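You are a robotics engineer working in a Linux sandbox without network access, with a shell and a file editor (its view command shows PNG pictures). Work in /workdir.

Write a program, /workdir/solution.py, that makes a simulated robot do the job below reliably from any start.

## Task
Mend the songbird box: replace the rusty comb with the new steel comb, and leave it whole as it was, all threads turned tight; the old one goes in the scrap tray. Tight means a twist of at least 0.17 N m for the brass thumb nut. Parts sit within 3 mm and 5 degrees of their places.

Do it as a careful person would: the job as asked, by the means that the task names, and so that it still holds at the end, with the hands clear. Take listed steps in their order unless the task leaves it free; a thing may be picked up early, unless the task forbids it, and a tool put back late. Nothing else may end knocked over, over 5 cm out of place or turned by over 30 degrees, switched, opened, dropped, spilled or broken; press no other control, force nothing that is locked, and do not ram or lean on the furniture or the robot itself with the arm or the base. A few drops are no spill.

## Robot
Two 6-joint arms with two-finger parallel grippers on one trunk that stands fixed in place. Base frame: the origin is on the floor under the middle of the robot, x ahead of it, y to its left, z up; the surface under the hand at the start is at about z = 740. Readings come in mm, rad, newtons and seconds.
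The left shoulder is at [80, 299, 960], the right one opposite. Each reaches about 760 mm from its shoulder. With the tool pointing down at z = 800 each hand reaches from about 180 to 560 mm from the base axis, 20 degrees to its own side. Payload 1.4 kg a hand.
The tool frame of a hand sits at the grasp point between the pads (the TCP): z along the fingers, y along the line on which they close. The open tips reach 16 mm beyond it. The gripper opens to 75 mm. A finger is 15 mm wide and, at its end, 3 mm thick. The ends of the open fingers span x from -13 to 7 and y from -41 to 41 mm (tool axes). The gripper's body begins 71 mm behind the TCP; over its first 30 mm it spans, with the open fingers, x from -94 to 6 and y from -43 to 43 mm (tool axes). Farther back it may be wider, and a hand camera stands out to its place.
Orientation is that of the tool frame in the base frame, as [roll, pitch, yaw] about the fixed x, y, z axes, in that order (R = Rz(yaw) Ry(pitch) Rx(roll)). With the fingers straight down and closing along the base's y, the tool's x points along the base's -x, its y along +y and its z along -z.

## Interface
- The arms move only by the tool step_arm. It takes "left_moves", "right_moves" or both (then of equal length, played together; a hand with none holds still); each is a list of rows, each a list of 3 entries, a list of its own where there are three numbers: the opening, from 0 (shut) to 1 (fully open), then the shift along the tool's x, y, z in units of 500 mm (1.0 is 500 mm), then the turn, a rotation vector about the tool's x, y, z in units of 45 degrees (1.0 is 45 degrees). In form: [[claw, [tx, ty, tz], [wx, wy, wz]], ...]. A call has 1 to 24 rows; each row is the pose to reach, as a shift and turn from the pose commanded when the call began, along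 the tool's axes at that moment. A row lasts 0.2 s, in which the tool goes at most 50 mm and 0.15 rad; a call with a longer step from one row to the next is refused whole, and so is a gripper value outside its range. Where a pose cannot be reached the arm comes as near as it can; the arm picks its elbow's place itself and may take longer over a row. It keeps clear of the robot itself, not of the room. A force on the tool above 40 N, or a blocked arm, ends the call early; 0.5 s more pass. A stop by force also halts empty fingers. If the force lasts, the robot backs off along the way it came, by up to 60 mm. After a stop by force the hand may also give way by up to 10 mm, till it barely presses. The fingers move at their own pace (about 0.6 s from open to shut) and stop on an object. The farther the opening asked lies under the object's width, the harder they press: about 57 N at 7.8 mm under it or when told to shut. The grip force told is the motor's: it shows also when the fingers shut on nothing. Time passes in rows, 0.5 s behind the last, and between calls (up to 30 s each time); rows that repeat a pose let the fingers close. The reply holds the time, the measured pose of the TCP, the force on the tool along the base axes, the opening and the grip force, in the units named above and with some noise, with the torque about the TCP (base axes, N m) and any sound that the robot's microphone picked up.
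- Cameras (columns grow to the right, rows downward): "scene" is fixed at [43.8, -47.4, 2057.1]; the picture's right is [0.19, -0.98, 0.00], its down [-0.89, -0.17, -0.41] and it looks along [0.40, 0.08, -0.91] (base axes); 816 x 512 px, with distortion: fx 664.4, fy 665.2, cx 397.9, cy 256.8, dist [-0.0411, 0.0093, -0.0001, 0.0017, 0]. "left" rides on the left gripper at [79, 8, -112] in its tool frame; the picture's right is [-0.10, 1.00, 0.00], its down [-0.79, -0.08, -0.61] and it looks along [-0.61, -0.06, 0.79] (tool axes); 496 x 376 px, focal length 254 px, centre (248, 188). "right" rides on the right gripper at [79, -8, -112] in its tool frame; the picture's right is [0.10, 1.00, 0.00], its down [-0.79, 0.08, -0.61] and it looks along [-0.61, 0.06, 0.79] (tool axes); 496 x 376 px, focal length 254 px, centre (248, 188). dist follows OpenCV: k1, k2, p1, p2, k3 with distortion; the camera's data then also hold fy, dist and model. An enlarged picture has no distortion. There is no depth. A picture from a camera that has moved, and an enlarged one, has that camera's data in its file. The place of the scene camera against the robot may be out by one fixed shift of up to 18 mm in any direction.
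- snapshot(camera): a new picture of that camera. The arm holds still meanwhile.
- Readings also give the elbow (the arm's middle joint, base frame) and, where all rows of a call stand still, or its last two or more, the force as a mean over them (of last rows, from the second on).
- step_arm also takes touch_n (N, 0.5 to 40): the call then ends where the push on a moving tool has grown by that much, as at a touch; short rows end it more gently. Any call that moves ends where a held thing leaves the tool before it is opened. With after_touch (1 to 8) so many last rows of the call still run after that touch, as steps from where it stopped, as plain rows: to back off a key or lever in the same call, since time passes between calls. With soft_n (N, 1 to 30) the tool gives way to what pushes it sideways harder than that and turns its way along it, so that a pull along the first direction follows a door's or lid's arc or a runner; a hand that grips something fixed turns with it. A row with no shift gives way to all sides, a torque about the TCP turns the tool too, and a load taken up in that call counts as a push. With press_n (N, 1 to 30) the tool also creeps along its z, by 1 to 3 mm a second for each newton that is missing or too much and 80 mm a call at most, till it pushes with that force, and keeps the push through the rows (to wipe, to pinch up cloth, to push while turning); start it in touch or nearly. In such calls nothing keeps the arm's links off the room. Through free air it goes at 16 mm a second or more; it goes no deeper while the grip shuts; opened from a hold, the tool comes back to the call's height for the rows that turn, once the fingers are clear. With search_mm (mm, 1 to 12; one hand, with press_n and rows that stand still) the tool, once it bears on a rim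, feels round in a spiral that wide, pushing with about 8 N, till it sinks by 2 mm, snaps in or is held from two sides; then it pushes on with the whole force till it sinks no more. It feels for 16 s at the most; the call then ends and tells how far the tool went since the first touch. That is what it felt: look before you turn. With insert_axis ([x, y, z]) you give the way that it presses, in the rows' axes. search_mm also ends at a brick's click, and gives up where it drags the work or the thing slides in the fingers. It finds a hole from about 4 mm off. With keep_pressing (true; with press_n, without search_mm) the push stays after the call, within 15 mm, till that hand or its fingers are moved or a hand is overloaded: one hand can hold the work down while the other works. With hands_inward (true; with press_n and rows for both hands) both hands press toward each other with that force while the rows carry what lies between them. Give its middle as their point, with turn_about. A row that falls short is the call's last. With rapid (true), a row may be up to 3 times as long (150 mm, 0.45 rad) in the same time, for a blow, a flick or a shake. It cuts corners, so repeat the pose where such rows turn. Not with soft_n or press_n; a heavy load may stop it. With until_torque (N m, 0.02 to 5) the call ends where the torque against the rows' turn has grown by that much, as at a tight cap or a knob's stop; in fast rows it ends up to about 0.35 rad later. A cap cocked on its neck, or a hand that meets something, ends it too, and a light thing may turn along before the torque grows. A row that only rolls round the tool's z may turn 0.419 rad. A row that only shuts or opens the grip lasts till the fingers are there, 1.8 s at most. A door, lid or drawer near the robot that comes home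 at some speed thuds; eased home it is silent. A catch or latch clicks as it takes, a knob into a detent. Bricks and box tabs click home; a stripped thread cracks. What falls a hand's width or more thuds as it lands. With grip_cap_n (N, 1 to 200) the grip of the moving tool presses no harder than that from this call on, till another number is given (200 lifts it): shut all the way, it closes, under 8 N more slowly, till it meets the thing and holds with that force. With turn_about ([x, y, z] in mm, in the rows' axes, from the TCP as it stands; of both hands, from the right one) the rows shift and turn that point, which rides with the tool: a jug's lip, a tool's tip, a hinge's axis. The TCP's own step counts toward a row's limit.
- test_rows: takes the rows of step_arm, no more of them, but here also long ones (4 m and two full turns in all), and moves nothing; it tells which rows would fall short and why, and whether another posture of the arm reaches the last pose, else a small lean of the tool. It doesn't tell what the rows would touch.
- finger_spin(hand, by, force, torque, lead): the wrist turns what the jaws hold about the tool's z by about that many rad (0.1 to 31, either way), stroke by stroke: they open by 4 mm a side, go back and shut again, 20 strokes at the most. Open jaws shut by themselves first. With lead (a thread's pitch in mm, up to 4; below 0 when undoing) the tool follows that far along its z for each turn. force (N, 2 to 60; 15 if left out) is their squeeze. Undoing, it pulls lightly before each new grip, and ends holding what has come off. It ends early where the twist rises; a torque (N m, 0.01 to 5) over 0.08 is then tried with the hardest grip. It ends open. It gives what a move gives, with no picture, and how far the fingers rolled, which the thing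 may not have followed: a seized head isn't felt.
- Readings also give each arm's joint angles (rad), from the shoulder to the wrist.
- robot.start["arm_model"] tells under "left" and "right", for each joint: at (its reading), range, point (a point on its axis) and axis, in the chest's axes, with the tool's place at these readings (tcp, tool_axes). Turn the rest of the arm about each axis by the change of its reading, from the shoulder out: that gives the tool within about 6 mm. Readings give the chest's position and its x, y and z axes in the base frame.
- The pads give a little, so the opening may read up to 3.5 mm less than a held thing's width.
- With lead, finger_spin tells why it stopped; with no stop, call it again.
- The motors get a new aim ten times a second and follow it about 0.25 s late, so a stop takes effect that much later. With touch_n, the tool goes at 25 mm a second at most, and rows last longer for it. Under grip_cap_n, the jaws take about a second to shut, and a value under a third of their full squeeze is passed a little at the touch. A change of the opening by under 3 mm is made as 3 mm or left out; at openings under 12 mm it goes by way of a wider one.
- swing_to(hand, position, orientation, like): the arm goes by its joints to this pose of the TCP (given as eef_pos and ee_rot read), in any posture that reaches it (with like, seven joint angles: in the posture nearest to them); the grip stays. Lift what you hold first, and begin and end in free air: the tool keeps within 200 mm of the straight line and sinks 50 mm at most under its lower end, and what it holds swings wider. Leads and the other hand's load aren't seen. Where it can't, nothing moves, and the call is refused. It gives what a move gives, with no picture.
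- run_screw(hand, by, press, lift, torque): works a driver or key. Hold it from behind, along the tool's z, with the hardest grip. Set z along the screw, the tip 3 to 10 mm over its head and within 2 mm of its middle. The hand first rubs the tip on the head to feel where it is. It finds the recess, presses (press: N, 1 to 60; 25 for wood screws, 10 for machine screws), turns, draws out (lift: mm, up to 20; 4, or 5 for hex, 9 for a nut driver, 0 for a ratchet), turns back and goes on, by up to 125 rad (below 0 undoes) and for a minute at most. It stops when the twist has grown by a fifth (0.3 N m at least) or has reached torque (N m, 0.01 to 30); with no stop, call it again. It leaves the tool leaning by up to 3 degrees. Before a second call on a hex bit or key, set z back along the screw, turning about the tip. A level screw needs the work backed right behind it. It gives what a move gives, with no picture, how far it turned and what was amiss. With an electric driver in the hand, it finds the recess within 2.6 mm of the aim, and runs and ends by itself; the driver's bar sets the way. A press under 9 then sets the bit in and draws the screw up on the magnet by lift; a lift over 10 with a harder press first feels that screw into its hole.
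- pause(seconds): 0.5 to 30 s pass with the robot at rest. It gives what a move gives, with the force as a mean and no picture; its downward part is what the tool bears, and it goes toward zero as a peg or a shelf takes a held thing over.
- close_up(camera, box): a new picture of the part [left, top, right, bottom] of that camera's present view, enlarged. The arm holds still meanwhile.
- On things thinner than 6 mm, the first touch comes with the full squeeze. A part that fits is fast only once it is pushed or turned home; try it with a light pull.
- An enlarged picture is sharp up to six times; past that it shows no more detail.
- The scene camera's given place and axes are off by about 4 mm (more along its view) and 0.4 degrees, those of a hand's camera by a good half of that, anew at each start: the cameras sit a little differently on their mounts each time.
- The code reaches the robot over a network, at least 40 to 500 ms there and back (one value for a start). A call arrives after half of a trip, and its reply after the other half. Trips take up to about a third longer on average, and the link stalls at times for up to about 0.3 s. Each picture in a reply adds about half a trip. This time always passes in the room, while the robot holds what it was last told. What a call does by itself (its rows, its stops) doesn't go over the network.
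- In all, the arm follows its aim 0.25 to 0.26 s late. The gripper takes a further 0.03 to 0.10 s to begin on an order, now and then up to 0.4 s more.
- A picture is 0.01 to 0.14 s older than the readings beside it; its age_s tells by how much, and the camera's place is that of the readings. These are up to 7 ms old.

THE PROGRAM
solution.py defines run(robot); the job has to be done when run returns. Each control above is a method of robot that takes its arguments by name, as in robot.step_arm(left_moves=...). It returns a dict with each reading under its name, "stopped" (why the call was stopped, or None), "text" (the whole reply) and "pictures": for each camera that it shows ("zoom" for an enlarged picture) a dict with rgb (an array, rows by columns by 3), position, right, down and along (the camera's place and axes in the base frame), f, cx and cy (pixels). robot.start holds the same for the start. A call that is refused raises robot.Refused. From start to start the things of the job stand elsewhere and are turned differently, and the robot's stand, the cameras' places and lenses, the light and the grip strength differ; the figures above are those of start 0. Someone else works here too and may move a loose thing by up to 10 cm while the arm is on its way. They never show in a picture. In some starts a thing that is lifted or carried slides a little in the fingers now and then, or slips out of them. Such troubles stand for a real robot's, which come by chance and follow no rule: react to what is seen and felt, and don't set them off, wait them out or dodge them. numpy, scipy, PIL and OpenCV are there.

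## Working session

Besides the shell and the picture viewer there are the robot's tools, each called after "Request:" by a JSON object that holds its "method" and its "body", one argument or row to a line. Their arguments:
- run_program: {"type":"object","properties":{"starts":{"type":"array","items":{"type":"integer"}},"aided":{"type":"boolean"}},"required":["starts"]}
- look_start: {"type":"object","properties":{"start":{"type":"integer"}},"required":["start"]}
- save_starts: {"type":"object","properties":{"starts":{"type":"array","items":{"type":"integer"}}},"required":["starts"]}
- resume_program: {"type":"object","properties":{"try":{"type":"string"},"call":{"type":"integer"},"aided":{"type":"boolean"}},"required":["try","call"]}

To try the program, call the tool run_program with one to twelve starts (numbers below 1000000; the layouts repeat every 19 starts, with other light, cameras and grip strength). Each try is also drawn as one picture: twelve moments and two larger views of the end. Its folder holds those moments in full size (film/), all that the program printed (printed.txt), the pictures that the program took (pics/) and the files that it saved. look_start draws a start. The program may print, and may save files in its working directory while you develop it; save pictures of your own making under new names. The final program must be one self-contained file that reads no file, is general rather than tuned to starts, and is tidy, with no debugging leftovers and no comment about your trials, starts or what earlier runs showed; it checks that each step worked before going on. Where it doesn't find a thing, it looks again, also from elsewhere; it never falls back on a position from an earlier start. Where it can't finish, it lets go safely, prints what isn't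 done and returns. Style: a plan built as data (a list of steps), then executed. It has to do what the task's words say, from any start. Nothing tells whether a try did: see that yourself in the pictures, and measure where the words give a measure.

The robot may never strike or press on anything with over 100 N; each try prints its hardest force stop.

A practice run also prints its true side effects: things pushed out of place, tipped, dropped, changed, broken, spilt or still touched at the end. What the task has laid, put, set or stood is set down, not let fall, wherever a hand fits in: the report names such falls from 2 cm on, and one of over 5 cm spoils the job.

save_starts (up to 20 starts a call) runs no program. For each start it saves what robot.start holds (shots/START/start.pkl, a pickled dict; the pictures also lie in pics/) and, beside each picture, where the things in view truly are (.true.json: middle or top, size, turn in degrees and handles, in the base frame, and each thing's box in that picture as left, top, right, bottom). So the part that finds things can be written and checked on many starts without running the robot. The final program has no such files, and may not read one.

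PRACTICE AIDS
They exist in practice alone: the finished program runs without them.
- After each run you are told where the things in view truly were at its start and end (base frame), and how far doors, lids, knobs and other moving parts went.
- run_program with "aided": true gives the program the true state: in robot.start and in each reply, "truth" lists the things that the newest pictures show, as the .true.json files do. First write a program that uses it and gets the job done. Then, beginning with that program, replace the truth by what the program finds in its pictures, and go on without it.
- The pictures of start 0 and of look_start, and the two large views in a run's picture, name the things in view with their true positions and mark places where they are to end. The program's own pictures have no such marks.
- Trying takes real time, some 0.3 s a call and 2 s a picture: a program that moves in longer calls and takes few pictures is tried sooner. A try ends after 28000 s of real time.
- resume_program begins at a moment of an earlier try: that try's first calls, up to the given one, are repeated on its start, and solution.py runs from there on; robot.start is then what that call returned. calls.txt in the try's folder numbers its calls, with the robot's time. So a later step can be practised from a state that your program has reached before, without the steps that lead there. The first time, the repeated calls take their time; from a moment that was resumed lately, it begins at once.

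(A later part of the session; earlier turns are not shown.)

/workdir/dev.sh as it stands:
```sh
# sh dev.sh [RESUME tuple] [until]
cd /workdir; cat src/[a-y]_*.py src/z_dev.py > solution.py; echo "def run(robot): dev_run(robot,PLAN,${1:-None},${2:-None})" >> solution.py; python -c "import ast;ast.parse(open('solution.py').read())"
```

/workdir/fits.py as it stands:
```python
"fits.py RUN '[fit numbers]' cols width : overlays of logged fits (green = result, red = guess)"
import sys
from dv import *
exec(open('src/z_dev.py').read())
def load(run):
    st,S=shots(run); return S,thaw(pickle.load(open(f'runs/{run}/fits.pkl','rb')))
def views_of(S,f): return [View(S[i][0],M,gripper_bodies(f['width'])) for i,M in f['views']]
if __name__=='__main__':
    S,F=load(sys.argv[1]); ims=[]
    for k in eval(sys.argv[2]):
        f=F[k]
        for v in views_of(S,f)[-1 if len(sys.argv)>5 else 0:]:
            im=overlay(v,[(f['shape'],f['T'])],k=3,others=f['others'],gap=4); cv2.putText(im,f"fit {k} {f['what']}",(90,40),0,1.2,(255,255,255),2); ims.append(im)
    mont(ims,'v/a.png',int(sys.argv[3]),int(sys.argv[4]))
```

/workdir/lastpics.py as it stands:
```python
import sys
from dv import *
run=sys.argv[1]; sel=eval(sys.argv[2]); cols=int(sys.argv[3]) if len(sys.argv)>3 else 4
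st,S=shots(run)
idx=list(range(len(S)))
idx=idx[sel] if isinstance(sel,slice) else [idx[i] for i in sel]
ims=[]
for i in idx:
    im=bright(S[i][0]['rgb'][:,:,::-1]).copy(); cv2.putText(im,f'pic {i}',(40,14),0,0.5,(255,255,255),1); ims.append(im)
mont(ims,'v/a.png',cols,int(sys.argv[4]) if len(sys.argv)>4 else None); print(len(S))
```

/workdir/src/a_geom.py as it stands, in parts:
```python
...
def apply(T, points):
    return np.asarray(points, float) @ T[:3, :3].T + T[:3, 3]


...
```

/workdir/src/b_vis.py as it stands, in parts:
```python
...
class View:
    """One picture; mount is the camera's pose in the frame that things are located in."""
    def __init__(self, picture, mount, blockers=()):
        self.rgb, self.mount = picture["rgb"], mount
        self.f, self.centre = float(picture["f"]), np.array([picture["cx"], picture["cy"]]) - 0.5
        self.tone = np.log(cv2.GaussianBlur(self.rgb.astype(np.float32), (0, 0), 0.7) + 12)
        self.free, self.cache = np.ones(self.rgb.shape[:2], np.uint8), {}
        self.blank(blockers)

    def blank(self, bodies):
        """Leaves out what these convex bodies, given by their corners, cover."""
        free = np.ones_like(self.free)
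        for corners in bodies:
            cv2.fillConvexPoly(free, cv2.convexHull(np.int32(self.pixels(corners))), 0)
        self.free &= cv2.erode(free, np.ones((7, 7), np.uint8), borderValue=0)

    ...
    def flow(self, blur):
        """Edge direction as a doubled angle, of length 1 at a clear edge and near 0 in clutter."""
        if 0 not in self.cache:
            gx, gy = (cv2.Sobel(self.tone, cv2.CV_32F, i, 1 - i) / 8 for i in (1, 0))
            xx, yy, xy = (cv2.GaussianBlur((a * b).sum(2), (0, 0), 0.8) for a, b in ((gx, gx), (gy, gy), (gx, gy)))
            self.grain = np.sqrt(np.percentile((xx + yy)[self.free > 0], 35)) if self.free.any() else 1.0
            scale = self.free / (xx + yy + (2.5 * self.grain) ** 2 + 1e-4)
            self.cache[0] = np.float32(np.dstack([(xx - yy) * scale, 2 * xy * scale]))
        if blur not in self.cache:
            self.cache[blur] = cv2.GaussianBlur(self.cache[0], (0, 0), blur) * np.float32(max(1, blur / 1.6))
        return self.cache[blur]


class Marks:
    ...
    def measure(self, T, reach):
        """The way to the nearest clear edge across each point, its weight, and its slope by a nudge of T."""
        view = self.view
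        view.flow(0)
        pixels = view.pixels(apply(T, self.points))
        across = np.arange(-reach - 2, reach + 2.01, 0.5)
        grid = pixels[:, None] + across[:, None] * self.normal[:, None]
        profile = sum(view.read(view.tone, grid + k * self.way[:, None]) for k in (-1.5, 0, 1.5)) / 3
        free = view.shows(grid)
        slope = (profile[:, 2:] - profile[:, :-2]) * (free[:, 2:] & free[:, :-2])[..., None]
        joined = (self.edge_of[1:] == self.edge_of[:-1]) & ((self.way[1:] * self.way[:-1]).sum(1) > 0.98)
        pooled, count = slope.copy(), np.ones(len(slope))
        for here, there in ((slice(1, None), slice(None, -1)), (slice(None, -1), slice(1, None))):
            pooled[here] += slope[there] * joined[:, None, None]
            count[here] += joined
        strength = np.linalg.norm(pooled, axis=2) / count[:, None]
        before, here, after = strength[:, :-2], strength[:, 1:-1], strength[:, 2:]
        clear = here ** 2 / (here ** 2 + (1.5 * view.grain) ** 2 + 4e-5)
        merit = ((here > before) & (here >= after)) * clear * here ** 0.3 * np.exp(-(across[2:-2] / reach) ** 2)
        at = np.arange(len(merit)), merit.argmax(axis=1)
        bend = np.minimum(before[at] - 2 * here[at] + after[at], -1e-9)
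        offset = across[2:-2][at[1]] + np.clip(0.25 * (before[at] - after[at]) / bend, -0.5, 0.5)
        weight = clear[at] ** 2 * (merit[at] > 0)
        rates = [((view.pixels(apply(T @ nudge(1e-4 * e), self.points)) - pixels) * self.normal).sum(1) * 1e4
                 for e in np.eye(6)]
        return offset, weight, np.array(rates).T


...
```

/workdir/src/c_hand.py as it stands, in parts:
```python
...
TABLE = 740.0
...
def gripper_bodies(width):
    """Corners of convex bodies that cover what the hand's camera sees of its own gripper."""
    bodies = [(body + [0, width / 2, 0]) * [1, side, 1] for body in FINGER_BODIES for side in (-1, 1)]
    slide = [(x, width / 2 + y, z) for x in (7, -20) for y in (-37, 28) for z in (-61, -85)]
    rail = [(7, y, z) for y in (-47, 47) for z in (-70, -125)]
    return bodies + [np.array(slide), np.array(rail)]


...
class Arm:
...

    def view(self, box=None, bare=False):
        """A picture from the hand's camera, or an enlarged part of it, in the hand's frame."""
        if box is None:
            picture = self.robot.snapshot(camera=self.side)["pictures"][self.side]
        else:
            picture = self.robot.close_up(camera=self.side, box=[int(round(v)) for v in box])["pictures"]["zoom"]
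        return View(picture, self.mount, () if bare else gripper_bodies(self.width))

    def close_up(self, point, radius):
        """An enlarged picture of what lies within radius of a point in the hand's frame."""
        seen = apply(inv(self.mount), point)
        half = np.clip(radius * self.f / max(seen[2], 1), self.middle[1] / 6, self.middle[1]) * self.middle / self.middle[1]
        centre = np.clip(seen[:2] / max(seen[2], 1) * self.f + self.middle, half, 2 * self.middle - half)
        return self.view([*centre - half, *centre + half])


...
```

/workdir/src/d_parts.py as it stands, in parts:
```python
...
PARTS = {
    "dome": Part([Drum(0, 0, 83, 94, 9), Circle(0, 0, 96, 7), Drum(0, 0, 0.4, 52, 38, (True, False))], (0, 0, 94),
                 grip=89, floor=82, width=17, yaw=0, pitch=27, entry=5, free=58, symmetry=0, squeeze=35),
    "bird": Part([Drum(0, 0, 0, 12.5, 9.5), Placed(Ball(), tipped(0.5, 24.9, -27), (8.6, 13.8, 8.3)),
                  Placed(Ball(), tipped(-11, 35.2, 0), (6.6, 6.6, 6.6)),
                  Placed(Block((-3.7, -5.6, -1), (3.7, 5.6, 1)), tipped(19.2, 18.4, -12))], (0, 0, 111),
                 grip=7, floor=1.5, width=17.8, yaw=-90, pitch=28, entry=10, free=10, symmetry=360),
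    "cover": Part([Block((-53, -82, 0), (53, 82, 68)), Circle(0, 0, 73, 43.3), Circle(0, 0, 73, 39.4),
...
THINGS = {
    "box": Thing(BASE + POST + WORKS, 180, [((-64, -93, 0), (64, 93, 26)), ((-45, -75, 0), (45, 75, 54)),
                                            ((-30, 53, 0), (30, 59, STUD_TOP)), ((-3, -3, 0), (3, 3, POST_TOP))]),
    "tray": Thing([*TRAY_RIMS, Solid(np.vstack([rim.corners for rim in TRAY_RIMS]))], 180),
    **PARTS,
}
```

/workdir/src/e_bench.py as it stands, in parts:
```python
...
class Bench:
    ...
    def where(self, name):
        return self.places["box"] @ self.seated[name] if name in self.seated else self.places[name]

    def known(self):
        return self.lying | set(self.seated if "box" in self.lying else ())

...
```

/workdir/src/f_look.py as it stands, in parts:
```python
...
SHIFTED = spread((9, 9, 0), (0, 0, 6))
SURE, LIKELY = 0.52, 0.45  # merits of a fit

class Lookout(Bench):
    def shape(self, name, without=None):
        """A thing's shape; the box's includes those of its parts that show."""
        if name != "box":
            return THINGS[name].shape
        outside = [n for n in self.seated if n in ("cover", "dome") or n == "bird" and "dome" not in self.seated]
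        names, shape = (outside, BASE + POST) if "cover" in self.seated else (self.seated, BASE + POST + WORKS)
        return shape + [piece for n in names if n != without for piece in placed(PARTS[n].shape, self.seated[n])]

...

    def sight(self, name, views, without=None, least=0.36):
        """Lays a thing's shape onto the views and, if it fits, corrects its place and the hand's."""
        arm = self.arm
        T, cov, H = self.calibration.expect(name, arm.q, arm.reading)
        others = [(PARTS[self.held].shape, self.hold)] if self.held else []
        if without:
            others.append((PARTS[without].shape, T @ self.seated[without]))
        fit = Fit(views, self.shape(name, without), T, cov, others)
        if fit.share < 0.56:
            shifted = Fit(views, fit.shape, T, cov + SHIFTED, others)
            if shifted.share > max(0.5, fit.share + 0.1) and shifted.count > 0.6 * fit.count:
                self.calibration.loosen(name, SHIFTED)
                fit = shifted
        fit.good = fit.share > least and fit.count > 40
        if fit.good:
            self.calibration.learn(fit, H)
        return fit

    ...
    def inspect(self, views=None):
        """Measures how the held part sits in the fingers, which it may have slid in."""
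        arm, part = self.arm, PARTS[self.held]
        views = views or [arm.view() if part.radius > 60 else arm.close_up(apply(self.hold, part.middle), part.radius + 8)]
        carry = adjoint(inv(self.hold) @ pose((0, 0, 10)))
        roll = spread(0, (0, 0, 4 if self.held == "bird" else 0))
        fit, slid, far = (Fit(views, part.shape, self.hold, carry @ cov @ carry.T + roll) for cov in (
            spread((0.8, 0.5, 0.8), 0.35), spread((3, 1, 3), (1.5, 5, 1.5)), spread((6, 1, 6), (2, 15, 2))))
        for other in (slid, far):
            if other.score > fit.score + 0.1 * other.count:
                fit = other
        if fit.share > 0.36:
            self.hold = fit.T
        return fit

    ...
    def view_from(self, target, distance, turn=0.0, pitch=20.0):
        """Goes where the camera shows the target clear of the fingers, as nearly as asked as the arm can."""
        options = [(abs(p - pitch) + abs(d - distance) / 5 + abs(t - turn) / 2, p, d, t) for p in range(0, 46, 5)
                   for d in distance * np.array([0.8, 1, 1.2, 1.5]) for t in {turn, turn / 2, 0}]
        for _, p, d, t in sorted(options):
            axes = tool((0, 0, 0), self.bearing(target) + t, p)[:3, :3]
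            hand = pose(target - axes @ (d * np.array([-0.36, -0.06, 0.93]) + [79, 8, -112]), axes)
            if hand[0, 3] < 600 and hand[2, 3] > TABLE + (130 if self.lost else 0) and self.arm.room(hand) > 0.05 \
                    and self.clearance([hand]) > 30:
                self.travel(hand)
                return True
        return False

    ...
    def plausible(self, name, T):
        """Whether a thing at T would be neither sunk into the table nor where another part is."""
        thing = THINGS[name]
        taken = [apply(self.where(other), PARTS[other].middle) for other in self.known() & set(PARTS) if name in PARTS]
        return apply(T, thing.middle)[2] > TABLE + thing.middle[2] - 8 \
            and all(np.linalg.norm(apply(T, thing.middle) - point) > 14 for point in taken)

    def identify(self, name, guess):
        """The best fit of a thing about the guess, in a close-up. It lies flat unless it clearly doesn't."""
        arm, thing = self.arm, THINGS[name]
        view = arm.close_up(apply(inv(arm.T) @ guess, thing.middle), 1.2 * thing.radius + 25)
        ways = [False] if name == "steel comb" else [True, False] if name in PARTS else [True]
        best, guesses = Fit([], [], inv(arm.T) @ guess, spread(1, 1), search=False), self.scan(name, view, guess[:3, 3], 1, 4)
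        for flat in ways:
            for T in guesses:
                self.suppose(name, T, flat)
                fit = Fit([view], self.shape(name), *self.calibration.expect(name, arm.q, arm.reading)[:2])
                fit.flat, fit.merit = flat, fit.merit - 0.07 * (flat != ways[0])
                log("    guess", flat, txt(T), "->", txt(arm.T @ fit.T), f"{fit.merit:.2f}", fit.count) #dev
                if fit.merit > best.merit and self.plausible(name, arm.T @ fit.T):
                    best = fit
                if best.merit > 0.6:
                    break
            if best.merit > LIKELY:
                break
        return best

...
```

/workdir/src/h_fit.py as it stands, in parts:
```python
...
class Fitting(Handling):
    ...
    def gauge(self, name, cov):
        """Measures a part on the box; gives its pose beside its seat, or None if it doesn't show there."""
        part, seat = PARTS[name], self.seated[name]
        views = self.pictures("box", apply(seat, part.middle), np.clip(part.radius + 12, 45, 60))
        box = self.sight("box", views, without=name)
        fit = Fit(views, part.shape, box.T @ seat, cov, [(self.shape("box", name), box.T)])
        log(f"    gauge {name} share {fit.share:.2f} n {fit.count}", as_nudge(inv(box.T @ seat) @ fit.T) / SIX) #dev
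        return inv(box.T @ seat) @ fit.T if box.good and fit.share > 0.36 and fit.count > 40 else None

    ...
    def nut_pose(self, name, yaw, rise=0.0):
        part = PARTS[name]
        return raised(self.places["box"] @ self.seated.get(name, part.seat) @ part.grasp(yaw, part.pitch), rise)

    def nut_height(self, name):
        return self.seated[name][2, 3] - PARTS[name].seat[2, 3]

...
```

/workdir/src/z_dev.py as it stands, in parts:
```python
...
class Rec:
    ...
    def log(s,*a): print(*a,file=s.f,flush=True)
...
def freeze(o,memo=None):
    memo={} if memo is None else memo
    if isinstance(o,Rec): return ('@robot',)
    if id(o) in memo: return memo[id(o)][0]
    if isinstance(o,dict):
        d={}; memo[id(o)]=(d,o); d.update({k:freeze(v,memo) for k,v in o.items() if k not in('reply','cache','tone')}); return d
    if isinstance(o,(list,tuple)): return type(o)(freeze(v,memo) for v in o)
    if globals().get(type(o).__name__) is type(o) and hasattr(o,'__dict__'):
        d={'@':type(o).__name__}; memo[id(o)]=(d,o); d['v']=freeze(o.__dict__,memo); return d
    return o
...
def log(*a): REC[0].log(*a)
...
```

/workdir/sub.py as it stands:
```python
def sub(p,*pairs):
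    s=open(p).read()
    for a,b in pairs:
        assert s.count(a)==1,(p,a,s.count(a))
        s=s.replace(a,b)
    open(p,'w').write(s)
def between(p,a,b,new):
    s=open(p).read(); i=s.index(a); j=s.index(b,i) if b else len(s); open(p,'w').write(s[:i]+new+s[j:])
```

```bash
cd /workdir && cat t9.py && timeout 500 python t9.py 2>&1 | tail -30; python summ.py 024 30 | cut -c1-200
```

```text
from fits import *
for d in sorted(glob.glob('runs/02[14]_start*')):
    run=d[5:]; S,F=load(run)
    b=[f for f in F if f['what']=='box' and len(f['views'])==2][:12]
    if not b: continue
    g=[];sh=[]
    for f in b[::3]:
        vs=views_of(S,f)
        for v in vs: v.flow(0)
        g.append([v.grain for v in vs])
    L=open(d+'/dbg.txt').read(); sh=[float(x) for x in re.findall(r'sight box .*share=([\d.]+)',L)]; gs=[float(x) for x in re.findall(r'gauge .* nut share ([\d.]+)',L)]
    print(run,np.round(np.mean(g,0)*1000,1),'box share med %.2f min %.2f'%(np.median(sh),min(sh)),'nut min %.2f'%min(gs or [0]),'mean',S[20][0]['rgb'].mean().round())
021_start102 [26.3 25.2] box share med 0.59 min 0.45 nut min 0.41 mean 66.0
021_start103 [18.  17.2] box share med 0.59 min 0.48 nut min 0.37 mean 72.0
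021_start104 [29.3 28.6] box share med 0.58 min 0.47 nut min 0.37 mean 84.0
021_start105 [16.7 14.2] box share med 0.68 min 0.51 nut min 0.60 mean 77.0
024_start106 [34.6 37.1] box share med 0.54 min 0.44 nut min 0.36 mean 58.0
024_start107 [31.8 29.7] box share med 0.64 min 0.49 nut min 0.50 mean 71.0
024_start108 [25.  25.2] box share med 0.62 min 0.47 nut min 0.46 mean 78.0
024_start110 [23.9 26.2] box share med 0.63 min 0.46 nut min 0.49 mean 66.0
024_start113 [29.9 26.6] box share med 0.56 min 0.37 nut min 0.42 mean 61.0
024_start106 7r445 at call 445 real 625s cpu 82s:  pop@-2.9
  [4] sight dome fit12 pic[40] share=0.44 n=139 d=[ 0.01  0.48  1.53 -0.25 -0.16  0.05]
  [6] sight box fit21 pic[54, 55] share=0.44 n=1323 d=[-0.19  0.61 -0.12  0.12 -0.05 -0.  ]
  [7] !! TROUBLE take the near nut off the near nut is not on its stud
  [7r141] !! TROUBLE take the near nut off the near nut is nowhere to be seen
  [7r217] !! TROUBLE take the near nut off the near nut is nowhere to be seen
  [7r293] !! TROUBLE take the near nut off the near nut is nowhere to be seen
  [7r369] !! TROUBLE take the near nut off the near nut is nowhere to be seen
  [7r445] !! TROUBLE take the near nut off the near nut is nowhere to be seen
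024_start107 19 at call 644 real 1860s cpu 74s: en pop@-2.7 T0.26/0.34 T0.07 T0.08 T0.21/0.35 snap@13.9
  [11] #287 15r  t=462 p=[267.5, 396.6, 787.1] w=0.0 stopped in row 15 (left hand): the held thing left the tool; the commanded pose is now the measured one
  [11] !! TROUBLE put the steel comb on the steel comb slipped out of the fingers
  [13] sight far nut fit86 pic[132] share=0.05 n=321 d=[-0.92 -0.23 -0.01 -0.01  0.03  0.  ]
  [13] !! TROUBLE turn the far nut on tight the far nut is not where it was
  [14] #450 24r  t=734 p=[336.9, 212.2, 872.8] w=0.0 stopped in row 4 (left hand): the held thing left the tool; the commanded pose is now the measured one
  [14] !! TROUBLE turn the near nut on tight the near nut slipped out of the fingers
024_start108 19 at call 616 real 2028s cpu 75s: en pop@-2.0 T0.22/0.26/0.34 T0.23/0.31/0.36 snap@11.1
  [5] !! TROUBLE take the bird off the fingers missed the bird
  [8] sight far nut fit51 pic[88] share=0.39 n=252 d=[-0.66  2.7   1.6  -0.05 -0.01  0.04]
  [9] inspect bar fit56 pic[96] share=0.91 n=134 d=[-2.64  0.38  1.83  0.26  2.06 -0.38]
  [13] sight box fit91 pic[135, 136] share=0.47 n=1317 d=[-0.21  0.3   0.3  -0.03  0.11  0.01]
  [14] sight box fit109 pic[163, 164] share=0.47 n=1609 d=[-0.79 -0.52 -0.1   0.02 -0.11 -0.11]
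  [15] #506 2r  t=1014 p=[372.6, 393.1, 851.2] w=0.0 stopped in row 2 (left hand): the held thing left the tool; the commanded pose is now the measured one
  [15] !! TROUBLE put the cover on the cover slipped out of the fingers
  [17] sight dome fit132 pic[191] share=0.46 n=103 d=[ 0.1  -0.32  0.68 -0.09  0.03  0.  ]
  [17] sight dome fit133 pic[192] share=0.44 n=139 d=[ 0.08  0.43  0.25 -0.01  0.01  0.01]
024_start109 1r333 at call 333 real 920s cpu 212s:
  [1] !! TROUBLE find the box the box is nowhere to be seen
  [1r66] #122 17r  t=262 p=[173.7, -217.5, 995.5] w=0.0 left hand out of reach, approached as far as the arm can: row 14 (row 14: the arm would meet the other arm; short by 16.0 mm and 0.017 rad) | t
  [1r66] !! TROUBLE find the box the box is nowhere to be seen
  [1r134] !! TROUBLE find the box the box is nowhere to be seen
  [1r200] !! TROUBLE find the box the box is nowhere to be seen
  [1r267] !! TROUBLE find the box the box is nowhere to be seen
  [1r333] !! TROUBLE find the box the box is nowhere to be seen
024_start110 19 at call 740 real 2255s cpu 139s: e pop@-1.3 T0.24/0.28/0.2/0.06/0.28/0.31/0.42 T0.22/0.29/0.35 snap@10.0
  [1] !! TROUBLE find the box the box is nowhere to be seen
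  [5] inspect bird fit16 pic[101] share=0.46 n=226 d=[-0.3  -0.77  0.48 -0.09 -0.09 -0.4 ]
  [7] inspect near nut fit35 pic[133] share=0.91 n=213 d=[-0.04  1.    2.57  0.39  0.05  0.  ]
  [12] sight bar fit79 pic[193] share=0.10 n=230 d=[ 1.08 -1.33  0.36 -0.04 -0.05 -0.08]
  [12] !! TROUBLE put the bar on the bar is not where it was
  [12r446] inspect bar fit84 pic[200] share=0.86 n=137 d=[ 2.78 -0.16 -2.28 -0.42 -2.16 -0.07]
  [13] sight box fit97 pic[213, 214] share=0.47 n=1313 d=[0.73 0.29 0.16 0.09 0.   0.18]
  [14] sight box fit111 pic[233, 234] share=0.46 n=1497 d=[ 0.08  0.06  0.34 -0.03 -0.21  0.21]
  [14] sight box fit112 pic[235, 236] share=0.46 n=1495 d=[ 0.18  0.43 -0.35  0.23 -0.19  0.07]
  [14] sight box fit113 pic[237, 238] share=0.47 n=1521 d=[-0.18  0.52 -0.51  0.22 -0.17  0.05]
  [14] sight box fit114 pic[239, 240] share=0.47 n=1455 d=[-0.57 -1.15 -0.95  0.21 -0.07 -0.08]
  [14] sight box fit115 pic[241, 242] share=0.47 n=1656 d=[-0.65 -0.27 -0.24 -0.01 -0.12 -0.03]
024_start111 1r311 at call 311 real 754s cpu 203s:
  [1] !! TROUBLE find the box the box is nowhere to be seen
  [1r65] !! TROUBLE find the box the box is nowhere to be seen
  [1r127] !! TROUBLE find the box the box is nowhere to be seen
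  [1r188] !! TROUBLE find the box the box is nowhere to be seen
  [1r249] !! TROUBLE find the box the box is nowhere to be seen
  [1r311] !! TROUBLE find the box the box is nowhere to be seen
024_start112 1r380 at call 380 real 901s cpu 252s:
  [1] !! TROUBLE find the box the box is nowhere to be seen
  [1r79] !! TROUBLE find the box the box is nowhere to be seen
  [1r154] !! TROUBLE find the box the box is nowhere to be seen
  [1r231] !! TROUBLE find the box the box is nowhere to be seen
  [1r307] !! TROUBLE find the box the box is nowhere to be seen
  [1r380] !! TROUBLE find the box the box is nowhere to be seen
024_start113 19 at call 617 real 1861s cpu 80s: en pop@-1.0 T0.18/0.31/0.23/0.06/0.26/0.34 T0.28/0.21/0.04/0.24/0.38 snap@9.9
  [4] sight dome fit12 pic[22] share=0.47 n=143 d=[ 0.62  0.29  1.76 -0.22 -0.16  0.04]
  [8] inspect far nut fit46 pic[80] share=0.86 n=218 d=[ 0.05  0.2   3.08  0.24 -0.08 -0.  ]
  [13] sight box fit92 pic[133, 134] share=0.46 n=1385 d=[ 2.03  2.2   1.2   0.1  -0.04 -0.12]
  [13] sight box fit94 pic[135, 136] share=0.44 n=1294 d=[-1.02 -0.76 -0.91 -0.1   0.09  0.07]
  [13] sight box fit95 pic[137, 138] share=0.44 n=1326 d=[-0.43  0.07 -0.31 -0.05 -0.1   0.02]
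  [13] sight box fit96 pic[139, 140] share=0.43 n=1330 d=[-0.06  0.24 -0.41  0.06 -0.11 -0.  ]
  [13] sight box fit97 pic[141, 142] share=0.46 n=1349 d=[-0.46  0.42 -0.42  0.04 -0.17  0.05]
  [13] sight box fit98 pic[143, 144] share=0.46 n=1349 d=[-0.91  0.87 -1.98  0.11  0.01 -0.07]
  [13] sight box fit99 pic[145, 146] share=0.44 n=1830 d=[-0.77 -0.04 -1.09 -0.16 -0.06 -0.29]
  [14] sight box fit105 pic[151, 152] share=0.47 n=1387 d=[-0.41  0.47 -1.25  0.39  0.29 -0.26]
  [14] sight box fit107 pic[153, 154] share=0.37 n=1308 d=[-0.04 -0.72 -0.41 -0.04  0.09 -0.07]
  [14] sight box fit108 pic[155, 156] share=0.45 n=1437 d=[-0.51 -0.24 -1.26  0.14  0.29 -0.29]
  [14] sight box fit109 pic[157, 158] share=0.45 n=1449 d=[-0.31 -0.3  -1.22  0.13  0.22 -0.16]
  [14] sight box fit110 pic[159, 160] share=0.44 n=1497 d=[-0.08  0.23 -1.18  0.2   0.14 -0.14]
  [14] sight box fit111 pic[161, 162] share=0.44 n=1553 d=[ 0.18  0.17 -0.94  0.17  0.19 -0.09]
  [14] sight box fit112 pic[163, 164] share=0.47 n=1924 d=[-0.57 -0.21 -0.33 -0.34 -0.13 -0.36]
  [17] sight dome fit133 pic[187] share=0.47 n=160 d=[ 0.27  0.63  0.21  0.01  0.   -0.  ]
```

```bash
cd /workdir && grep -n -B12 -A12 "missed the bird" runs/024_start108/dbg.txt | cut -c1-220; python - <<'E'
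import pickle
L=pickle.load(open('runs/024_start108/log.pkl','rb'))
for i,(n,kw,r,_) in enumerate(L):
    if n=='step_arm' and 'grip_cap_n' in kw and i<130: print(i,kw['grip_cap_n'],len(kw['left_moves']),r['left_gripper_width'],r['left_finger_force'],r['t'],L[i-1][2].get('t'))
E
```

```text
59-#48 5r  t=96 p=[351.5, 87.6, 868.2] F=[0.3, -0.2, -1.6] Tz=-0.01 w=28.2 
60-  sight dome fit12 pic[22] share=0.64 n=135 d=[-0.9  -0.17  1.77 -0.14 -0.02  0.07]
61-== step 5 at call 49 real 118s cpu 10s: take the bird off
62-#50 24r  t=102 p=[524.5, 134.4, 947.2] F=[-5.0, 0.9, -1.8] Tz=0.07 w=31.0 
63-#51 4r  t=104 p=[533.4, 143.2, 948.1] F=[-3.3, 0.3, -0.9] Tz=0.0 w=31.0 
64-  sight box fit13 pic[23, 24] share=0.64 n=1275 d=[-0.95 -1.32 -0.96 -0.15 -0.09  0.07]
65-#54 4r  t=107 p=[532.4, 142.5, 911.5] F=[3.5, -1.4, 0.6] Tz=-0.01 w=31.0 
66-  sight box fit14 pic[25, 26] share=0.63 n=1530 d=[-0.63 -0.98  0.56 -0.12 -0.07 -0.06]
67-#57 7r  t=110 p=[533.2, 142.1, 872.6] F=[0.6, -0.4, 0.3] Tz=-0.01 w=31.0 
68-  sight box fit15 pic[27, 28] share=0.61 n=1476 d=[-0.44 -0.63 -0.39  0.04 -0.04 -0.03]
69-#60 2r  t=113 p=[533.4, 141.3, 870.8] F=[1.7, -0.3, 0.7] Tz=0.01 w=31.0 
70-#61 3r  t=115 p=[532.3, 140.9, 868.9] F=[2.9, -0.7, 0.3] Tz=0.0 w=29.4 
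71:!! TROUBLE take the bird off the fingers missed the bird
72-== step 5r61 at call 61 real 137s cpu 11s: recover
73-#62 2r  t=116 p=[531.8, 140.2, 868.4] F=[-6.4, 1.6, -0.4] Tz=-0.01 w=29.4 
74-#63 3r  t=118 p=[532.9, 140.9, 869.2] F=[-1.5, 0.2, -0.4] Tz=0.01 w=40.6 
75-#64 9r  t=120 p=[532.3, 141.5, 931.2] F=[-10.2, 1.7, -3.0] Tz=-0.01 w=40.6 
76-#65 4r  t=122 p=[532.4, 141.8, 949.4] F=[-2.8, 1.3, 0.2] Tz=0.01 w=30.4 
77-  sight box fit16 pic[29, 30] share=0.66 n=1253 d=[ 0.13  0.3  -0.28  0.02 -0.01 -0.05]
78-#68 4r  t=125 p=[531.4, 141.5, 911.8] F=[4.3, -0.7, 0.6] Tz=0.0 w=30.4 
79-  sight box fit17 pic[31, 32] share=0.63 n=1529 d=[-0.2  -0.69  0.36 -0.1  -0.05 -0.03]
80-#71 7r  t=129 p=[533.5, 140.7, 871.8] F=[-0.1, 0.2, 1.2] Tz=0.01 w=30.4 
81-  sight box fit18 pic[33, 34] share=0.62 n=1480 d=[-0.12 -0.68 -0.54  0.07 -0.07  0.06]
82-#74 2r  t=131 p=[532.3, 140.7, 869.7] F=[2.1, 0.5, 0.1] Tz=0.0 w=30.4 
83-#75 3r  t=133 p=[532.1, 140.7, 870.2] F=[-1.1, 0.2, -0.0] Tz=0.03 w=17.6 
38 35 3 17.0 32.8 76.3 74.3
61 200 3 29.4 56.7 115.0 113.1
75 200 3 17.6 56.7 133.0 131.4
101 200 3 31.4 57.3 175.2 173.6
```

```bash
cd /workdir && grep -n -A60 "near nut slipped" runs/024_start107/dbg.txt | cut -c1-190 | head -120; grep -n -B12 "near nut slipped" runs/024_start107/dbg.txt | cut -c1-190
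```

```text
514:!! TROUBLE turn the near nut on tight the near nut slipped out of the fingers
515-== step 14r451 at call 451 real 1246s cpu 53s: recover
516-#452 2r  t=736 p=[336.9, 212.6, 872.6] F=[-0.4, 0.5, -0.7] Tz=-0.01 w=0.0 
517-#453 3r  t=737 p=[336.9, 212.7, 872.6] F=[0.2, 0.1, 0.0] Tz=-0.01 w=28.1 
518-#454 9r  t=740 p=[336.2, 213.1, 929.7] F=[-1.0, 1.1, -1.4] Tz=-0.01 w=28.1 
519-#455 7r  t=742 p=[285.5, 245.7, 982.3] F=[-0.3, -1.0, -0.8] Tz=0.05 w=0.0 
520-    guess True (359,172,740,0|0) -> (359,172,740,-0|0) 0.64 192
521-#458 9r  t=744 p=[332.4, 177.8, 828.4] F=[-2.8, 3.2, 0.5] Tz=-0.05 w=0.0 
522-    guess True (357,170,740,0|0) -> (358,170,738,0|0) 0.50 192
523-#460 9r  t=747 p=[287.8, 259.6, 965.0] F=[0.6, -0.7, -0.7] Tz=0.02 w=0.0 
524-    guess True (359,172,740,0|0) -> (358,172,739,0|0) 0.62 191
525-#463 8r  t=749 p=[330.8, 178.2, 827.0] F=[0.8, -0.3, 1.0] Tz=0.0 w=0.0 
526-    guess True (356,170,740,0|0) -> (357,170,739,0|0) 0.41 192
527-    guess False (356,170,740,0|0) -> (360,170,736,0|0) 0.55 192
528-  sight near nut fit105 pic[163] share=0.72 n=190 d=[ 0.17 -0.01 -0.18 -0.02 -0.09  0.  ]
529-#465 8r  t=752 p=[355.6, 172.7, 806.0] F=[-3.0, 1.1, 0.0] Tz=0.01 w=36.1 
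530-  sight near nut fit106 pic[164] share=0.67 n=328 d=[ 0.57  1.1  -3.27 -0.06 -0.09 -0.01]
531-#467 4r  t=754 p=[357.5, 173.0, 773.1] F=[0.6, 0.1, -0.5] Tz=0.04 w=36.1 
532-  sight near nut fit107 pic[165] share=0.71 n=358 d=[-0.18 -0.33 -0.55 -0.13  0.02 -0.  ]
533-#469 4r  t=755 p=[358.1, 172.8, 757.1] F=[0.0, -1.1, 1.4] Tz=-0.01 w=36.1 
534-  sight near nut fit108 pic[166] share=0.69 n=367 d=[ 0.06  0.18 -0.27 -0.07  0.05 -0.01]
535-#471 2r  t=756 p=[358.1, 173.0, 757.0] F=[0.6, -0.4, 2.6] Tz=0.02 w=36.1 
536-#472 2r  t=757 p=[358.0, 172.6, 757.0] F=[0.6, -0.5, 0.9] Tz=0.01 w=36.1 
537-#473 2r  t=758 p=[358.0, 172.8, 756.8] F=[2.4, 0.2, 3.3] Tz=0.02 w=36.1 
538-#474 3r  t=760 p=[358.2, 173.6, 757.0] F=[1.6, -0.8, 2.0] Tz=0.03 w=23.7 
539-#475 7r  t=762 p=[355.4, 175.0, 765.6] F=[-0.2, -0.0, -2.4] Tz=0.0 w=23.7 
540-#476 3r  t=763 p=[355.7, 174.3, 778.4] F=[0.0, 0.4, -1.3] Tz=0.01 w=23.7 
541-  inspect near nut fit109 pic[167] share=0.72 n=227 d=[-0.57  0.43  0.5  -0.12 -0.25 -0.  ]
542-#478 24r  t=769 p=[417.7, 243.3, 875.8] F=[-0.4, 0.5, -1.1] Tz=-0.04 w=23.7 
543-#479 11r  t=771 p=[451.6, 293.9, 848.1] F=[0.0, 0.2, -1.2] Tz=0.04 w=23.7 
544-  inspect near nut fit110 pic[168, 169] share=0.80 n=264 d=[ 0.48 -0.31 -0.55  0.   -0.14  0.  ]
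545-  sight box fit111 pic[168, 169] share=0.51 n=1413 d=[-0.21  0.49 -1.01  0.19  0.13 -0.13]
546-#482 3r  t=774 p=[452.8, 293.9, 838.8] F=[-1.1, -0.2, 0.7] Tz=-0.03 w=23.7 
547-  inspect near nut fit112 pic[170, 171] share=0.75 n=257 d=[ 0.03 -0.03 -0.01 -0.05 -0.06  0.  ]
548-  sight box fit113 pic[170, 171] share=0.52 n=1330 d=[-0.   -0.1  -0.24  0.03  0.12 -0.02]
549-#485 2r  t=777 p=[451.1, 294.3, 837.0] F=[0.2, -0.2, -0.2] Tz=-0.03 w=23.7 
550-#486 2r  t=778 p=[451.3, 294.5, 834.6] F=[0.0, 0.0, 0.2] Tz=0.0 w=23.7 
551-#487 2r  t=779 p=[451.3, 294.6, 834.7] F=[-0.2, -0.7, -0.4] Tz=0.03 w=23.7 
552-#488 2r  t=780 p=[451.3, 294.6, 834.7] F=[-0.5, 0.4, 0.3] Tz=-0.02 w=23.7 
553-#489 6r  t=782 p=[452.0, 294.1, 827.1] F=[0.1, 0.2, 1.0] Tz=0.03 w=23.7 
554-    height 5.2
555-#490 4r  t=783 p=[451.5, 293.7, 823.8] F=[0.7, 0.1, 3.8] Tz=0.02 w=23.7 
556-#491 4r  t=784 p=[451.5, 293.9, 823.6] F=[1.4, -0.4, 5.4] Tz=0.04 w=23.7 
557-  lower [] -> -2.8559741798471805
558-#492 21r {'until_torque': 0.25} t=789 p=[455.2, 294.6, 823.6] F=[0.6, 0.3, 0.2] Tz=0.07 w=23.7 
559-#493 11r  t=792 p=[450.9, 292.0, 825.9] F=[-1.5, -0.7, 0.2] Tz=-0.01 w=34.7 
560-  sight box fit114 pic[172, 173] share=0.52 n=1520 d=[-0.13  0.2   0.08  0.01 -0.15 -0.09]
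561-    gauge near nut share 0.76 n 296 [ 0.09 -0.06 -3.27 -0.01  0.01  0.  ]
562-    nut height 0.73
563-#496 3r  t=795 p=[451.4, 292.2, 825.9] F=[0.3, -0.3, 0.3] Tz=0.01 w=23.7 
564-#497 21r {'until_torque': 0.2} t=800 p=[455.5, 297.0, 825.1] F=[-2.7, 1.2, 1.0] Tz=0.07 w=23.7 
565-#498 11r  t=802 p=[450.6, 291.9, 822.0] F=[-2.3, -0.5, 0.1] Tz=-0.02 w=34.5 
566-#499 3r  t=804 p=[451.4, 292.3, 822.1] F=[-2.0, -0.1, -0.1] Tz=0.0 w=23.0 
567-#500 21r {'until_torque': 0.2} t=809 p=[455.0, 297.1, 821.3] F=[-3.2, 1.0, -0.1] Tz=0.07 w=23.0 
568-#501 11r  t=812 p=[451.4, 292.9, 821.1] F=[1.9, -0.6, 0.8] Tz=-0.05 w=34.0 
569-#502 3r  t=813 p=[451.5, 293.1, 821.0] F=[-0.3, -0.3, 0.3] Tz=-0.03 w=23.2 
570-#503 21r {'until_torque': 0.2} t=819 p=[455.0, 295.5, 820.3] F=[-5.1, 0.4, 0.1] Tz=-0.02 w=23.2 
571-#504 11r  t=822 p=[450.9, 291.8, 821.2] F=[-1.5, -0.8, 0.9] Tz=-0.01 w=34.3 
572-  sight box fit115 pic[174, 175] share=0.52 n=1578 d=[ 0.1   0.14 -0.05 -0.08 -0.07 -0.04]
573-    gauge near nut share 0.70 n 298 [ 0.06 -0.02 -0.1  -0.01  0.   -0.  ]
574-    nut height -0.64
502-  sight near nut fit102 pic[155] share=0.84 n=358 d=[-0.38 -0.01 -0.04  0.01 -0.08 -0.  ]
503-#441 3r  t=725 p=[342.3, 211.0, 761.4] F=[0.5, 0.3, 0.1] Tz=-0.02 w=37.0 
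504-  sight near nut fit103 pic[156] share=0.90 n=371 d=[-0.12 -0.07 -0.2   0.01 -0.07 -0.  ]
505-#443 2r  t=726 p=[341.9, 212.5, 760.1] F=[-1.4, 0.3, 0.7] Tz=0.02 w=37.0 
506-#444 2r  t=727 p=[340.9, 213.9, 758.7] F=[1.9, -2.0, 0.7] Tz=0.06 w=37.0 
507-#445 2r  t=728 p=[340.9, 213.8, 758.7] F=[0.9, -0.3, -0.2] Tz=0.04 w=37.0 
508-#446 3r  t=729 p=[340.3, 213.7, 759.0] F=[-0.7, -0.3, 0.0] Tz=0.06 w=23.0 
509-#447 6r  t=731 p=[337.4, 213.5, 769.7] F=[0.6, 0.2, -1.8] Tz=0.04 w=23.0 
510-#448 3r  t=732 p=[337.7, 213.2, 781.4] F=[0.7, 0.0, -1.6] Tz=-0.03 w=23.0 
511-  inspect near nut fit104 pic[157] share=0.83 n=211 d=[-0.07 -0.29  0.34  0.45 -0.01  0.  ]
512-#450 24r  t=734 p=[336.9, 212.2, 872.8] F=[-0.7, 1.2, -3.2] Tz=-0.08 w=0.0 stopped in row 4 (left hand): the held thing left the tool; the commanded pose is now the measured one
513-#451 3r  t=735 p=[336.9, 212.6, 872.6] F=[-0.1, -0.2, 0.1] Tz=0.0 w=0.0 
514:!! TROUBLE turn the near nut on tight the near nut slipped out of the fingers
```

```bash
cd /workdir && sed -n 574,640p runs/024_start107/dbg.txt | cut -c1-170 | grep -E "nut height|torque|gauge|==" ; python lastpics.py 024_start107 "[157,163,165,167,175,179]" 3 1500; ls runs/024_start107 | head -50
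```

```text
    nut height -0.64
#508 21r {'until_torque': 0.2} t=829 p=[455.5, 297.1, 820.7] F=[-1.2, 0.1, 0.6] Tz=-0.01 w=23.7 
#511 21r {'until_torque': 0.2} t=839 p=[454.9, 296.6, 820.0] F=[1.6, 0.4, -0.1] Tz=0.01 w=23.7 
#514 21r {'until_torque': 0.2} t=848 p=[455.0, 296.7, 819.5] F=[-0.8, 0.1, -0.8] Tz=0.06 w=23.0 
    gauge near nut share 0.66 n 300 [ 0.16 -0.   -0.2  -0.01  0.02  0.  ]
    nut height -2.10
#519 21r {'until_torque': 0.2} t=860 p=[454.8, 296.4, 819.3] F=[-1.3, -0.3, 1.1] Tz=0.05 w=23.2 
#522 21r {'until_torque': 0.2} t=869 p=[455.0, 296.9, 819.5] F=[-0.8, 0.1, 1.0] Tz=0.06 w=23.7 
#525 21r {'until_torque': 0.2} t=879 p=[455.1, 298.1, 819.2] F=[1.0, 0.6, 1.0] Tz=-0.06 w=23.7 stopped in row 21 (left hand): the torque grew by the amount asked; the com
    gauge near nut share 0.68 n 299 [-0.01 -0.04  0.22 -0.    0.01 -0.  ]
    nut height -3.12
#531 21r {'until_torque': 0.2} t=892 p=[455.2, 299.8, 819.1] F=[0.2, -0.3, 0.0] Tz=-0.1 w=23.0 stopped in row 21 (left hand): the torque grew by the amount asked; the com
    gauge near nut share 0.71 n 299 [-0.03 -0.03 -0.05  0.    0.   -0.  ]
    nut height -3.58
#537 21r {'until_torque': 0.2} t=903 p=[447.4, 296.1, 819.1] F=[0.2, -0.2, -0.5] Tz=-0.03 w=23.0 stopped in row 10 (left hand): the torque grew by the amount asked; the c
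    gauge near nut share 0.58 n 294 [-0.08  0.11 -0.25 -0.01 -0.01 -0.  ]
    nut height -4.02
== step 15 at call 543 real 1636s cpu 66s: put the cover on
214
calls.txt
ck_0.pkl
ck_1.pkl
ck_10.pkl
ck_11.pkl
ck_11r288.pkl
ck_12.pkl
ck_13.pkl
ck_13r357.pkl
ck_14.pkl
ck_14r451.pkl
ck_15.pkl
ck_16.pkl
ck_17.pkl
ck_18.pkl
ck_19.pkl
ck_2.pkl
ck_3.pkl
ck_4.pkl
ck_5.pkl
ck_6.pkl
ck_7.pkl
ck_8.pkl
ck_9.pkl
dbg.txt
film
film.png
fits.pkl
log.pkl
pics
printed.txt
solution.py
```

View /workdir/v/a.png

```text
read_image /workdir/v/a.png failed: ret.returncode=1, ret.stderr=b'convert: the picture is 4500x2274 pixels; each side may be at most 4096\n'
```

```bash
cd /workdir && cat lastpics.py; python lastpics.py 024_start107 "[157,163,165,167,175,179]" 3 500
```

```text
import sys
from dv import *
run=sys.argv[1]; sel=eval(sys.argv[2]); cols=int(sys.argv[3]) if len(sys.argv)>3 else 4
st,S=shots(run)
idx=list(range(len(S)))
idx=idx[sel] if isinstance(sel,slice) else [idx[i] for i in sel]
ims=[]
for i in idx:
    im=bright(S[i][0]['rgb'][:,:,::-1]).copy(); cv2.putText(im,f'pic {i}',(40,14),0,0.5,(255,255,255),1); ims.append(im)
mont(ims,'v/a.png',cols,int(sys.argv[4]) if len(sys.argv)>4 else None); print(len(S))
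214
```

View /workdir/v/a.png

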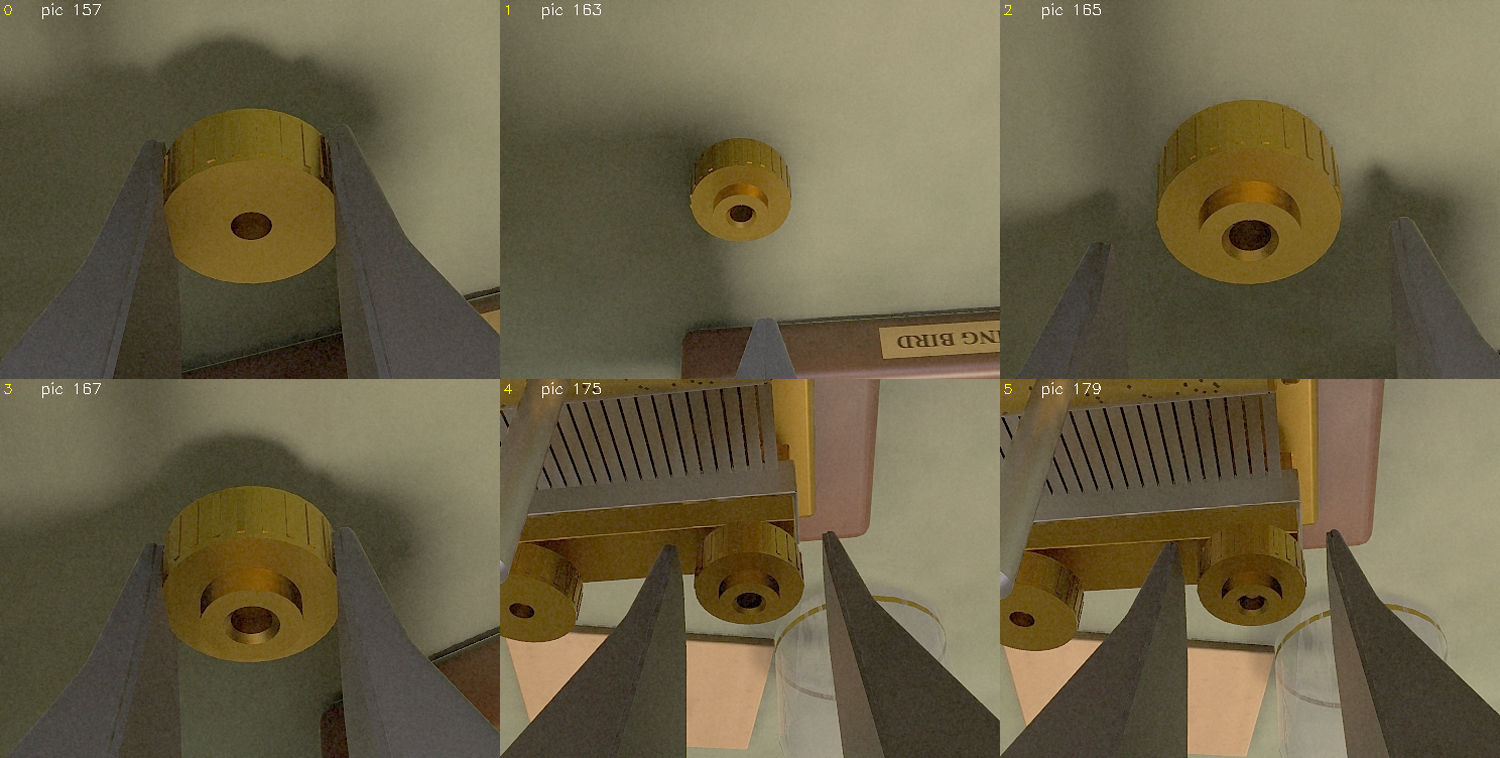

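```bash
cd /workdir
python - <<'E'
from sub import *
sub('src/b_vis.py',
("""        self.free, self.cache = np.ones(self.rgb.shape[:2], np.uint8), {}
        self.blank(blockers)
""","""        self.free, self.cache = np.ones(self.rgb.shape[:2], np.uint8), {}
        self.blank(blockers)
        gx, gy = (cv2.Sobel(self.tone, cv2.CV_32F, i, 1 - i) / 8 for i in (1, 0))
        self.tensor = [cv2.GaussianBlur((a * b).sum(2), (0, 0), 0.8) for a, b in ((gx, gx), (gy, gy), (gx, gy))]
        energy = (self.tensor[0] + self.tensor[1])[self.free > 0]
        self.grain = np.sqrt(np.percentile(energy, 35)) if energy.size else 0.0
"""),
("""            gx, gy = (cv2.Sobel(self.tone, cv2.CV_32F, i, 1 - i) / 8 for i in (1, 0))
            xx, yy, xy = (cv2.GaussianBlur((a * b).sum(2), (0, 0), 0.8) for a, b in ((gx, gx), (gy, gy), (gx, gy)))
            self.grain = np.sqrt(np.percentile((xx + yy)[self.free > 0], 35)) if self.free.any() else 1.0
""","""            xx, yy, xy = self.tensor
"""),
("""        view = self.view
        view.flow(0)
""","""        view = self.view
"""))
sub('src/c_hand.py',
('''    def view(self, box=None, bare=False):
        """A picture from the hand's camera, or an enlarged part of it, in the hand's frame."""
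        if box is None:
            picture = self.robot.snapshot(camera=self.side)["pictures"][self.side]
        else:
            picture = self.robot.close_up(camera=self.side, box=[int(round(v)) for v in box])["pictures"]["zoom"]
        return View(picture, self.mount, () if bare else gripper_bodies(self.width))
''','''    def picture(self, box):
        if box is None:
            return self.robot.snapshot(camera=self.side)["pictures"][self.side]
        return self.robot.close_up(camera=self.side, box=[int(round(v)) for v in box])["pictures"]["zoom"]

    def view(self, box=None, bare=False):
        """What the hand's camera shows, or a part of it enlarged, in the hand's frame. Grainy pictures are averaged."""
        pictures = []
        while True:
            pictures.append(self.picture(box))
            mean = np.mean([picture["rgb"] for picture in pictures], axis=0)
            view = View({**pictures[0], "rgb": mean}, self.mount, () if bare else gripper_bodies(self.width))
            if view.grain < 0.026 or len(pictures) == 3:
                log(f"    grain {view.grain:.3f} of {len(pictures)}") if len(pictures) > 1 else 0 #dev
                return view
'''))
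sub('src/d_parts.py',("grip=7, floor=1.5, width=17.8","grip=7.5, floor=2.8, width=17.8"))
sub('src/f_look.py',
("without=None, least=0.36):","without=None):"),
("fit.good = fit.share > least and","fit.good = fit.share > SHOWS and"),
("        if fit.share > 0.36:\n            self.hold","        if fit.share > SHOWS:\n            self.hold"),
("SURE, LIKELY = 0.52, 0.45  # merits of a fit","SURE, LIKELY = 0.52, 0.45  # merits of a fit to a thing that is sought\nSHOWS = 0.3  # share of its edges that a thing shows where it is expected"),
("""        thing = THINGS[name]
        taken = [apply(self.where(other), PARTS[other].middle) for other in self.known() & set(PARTS) if name in PARTS]
        return apply(T, thing.middle)[2] > TABLE + thing.middle[2] - 8 \\
            and all(np.linalg.norm(apply(T, thing.middle) - point) > 14 for point in taken)
""","""        part = PARTS[name]
        taken = [apply(self.where(other), PARTS[other].middle) for other in self.known() & set(PARTS)]
        return apply(T, part.middle)[2] > TABLE + part.middle[2] - 8 \\
            and all(np.linalg.norm(apply(T, part.middle) - point) > 14 for point in taken)
"""),
('"""Whether a thing at T would be neither sunk into the table nor where another part is."""','"""Whether a part at T would be neither sunk into the table nor where another one is."""'),
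("if fit.merit > best.merit and self.plausible(name, arm.T @ fit.T):","if fit.merit > best.merit and (name not in PARTS or self.plausible(name, arm.T @ fit.T)):"),
("if hand[0, 3] < 600 and hand[2, 3]","if hand[0, 3] < 600 and hand[1, 3] > -130 and hand[2, 3]"))
sub('src/h_fit.py',("box.good and fit.share > 0.36","box.good and fit.share > SHOWS"))
sub('src/z_dev.py',("if k not in('reply','cache','tone')","if k not in('reply','cache','tone','tensor')"))
E
sh dev.sh; grep -n "def views_of" -A10 fits.py
```

```text
7:def views_of(S,f): return [View(S[i][0],M,gripper_bodies(f['width'])) for i,M in f['views']]
8-if __name__=='__main__':
9-    S,F=load(sys.argv[1]); ims=[]
10-    for k in eval(sys.argv[2]):
11-        f=F[k]
12-        for v in views_of(S,f)[-1 if len(sys.argv)>5 else 0:]:
13-            im=overlay(v,[(f['shape'],f['T'])],k=3,others=f['others'],gap=4); cv2.putText(im,f"fit {k} {f['what']}",(90,40),0,1.2,(255,255,255),2); ims.append(im)
14-    mont(ims,'v/a.png',int(sys.argv[3]),int(sys.argv[4]))
```

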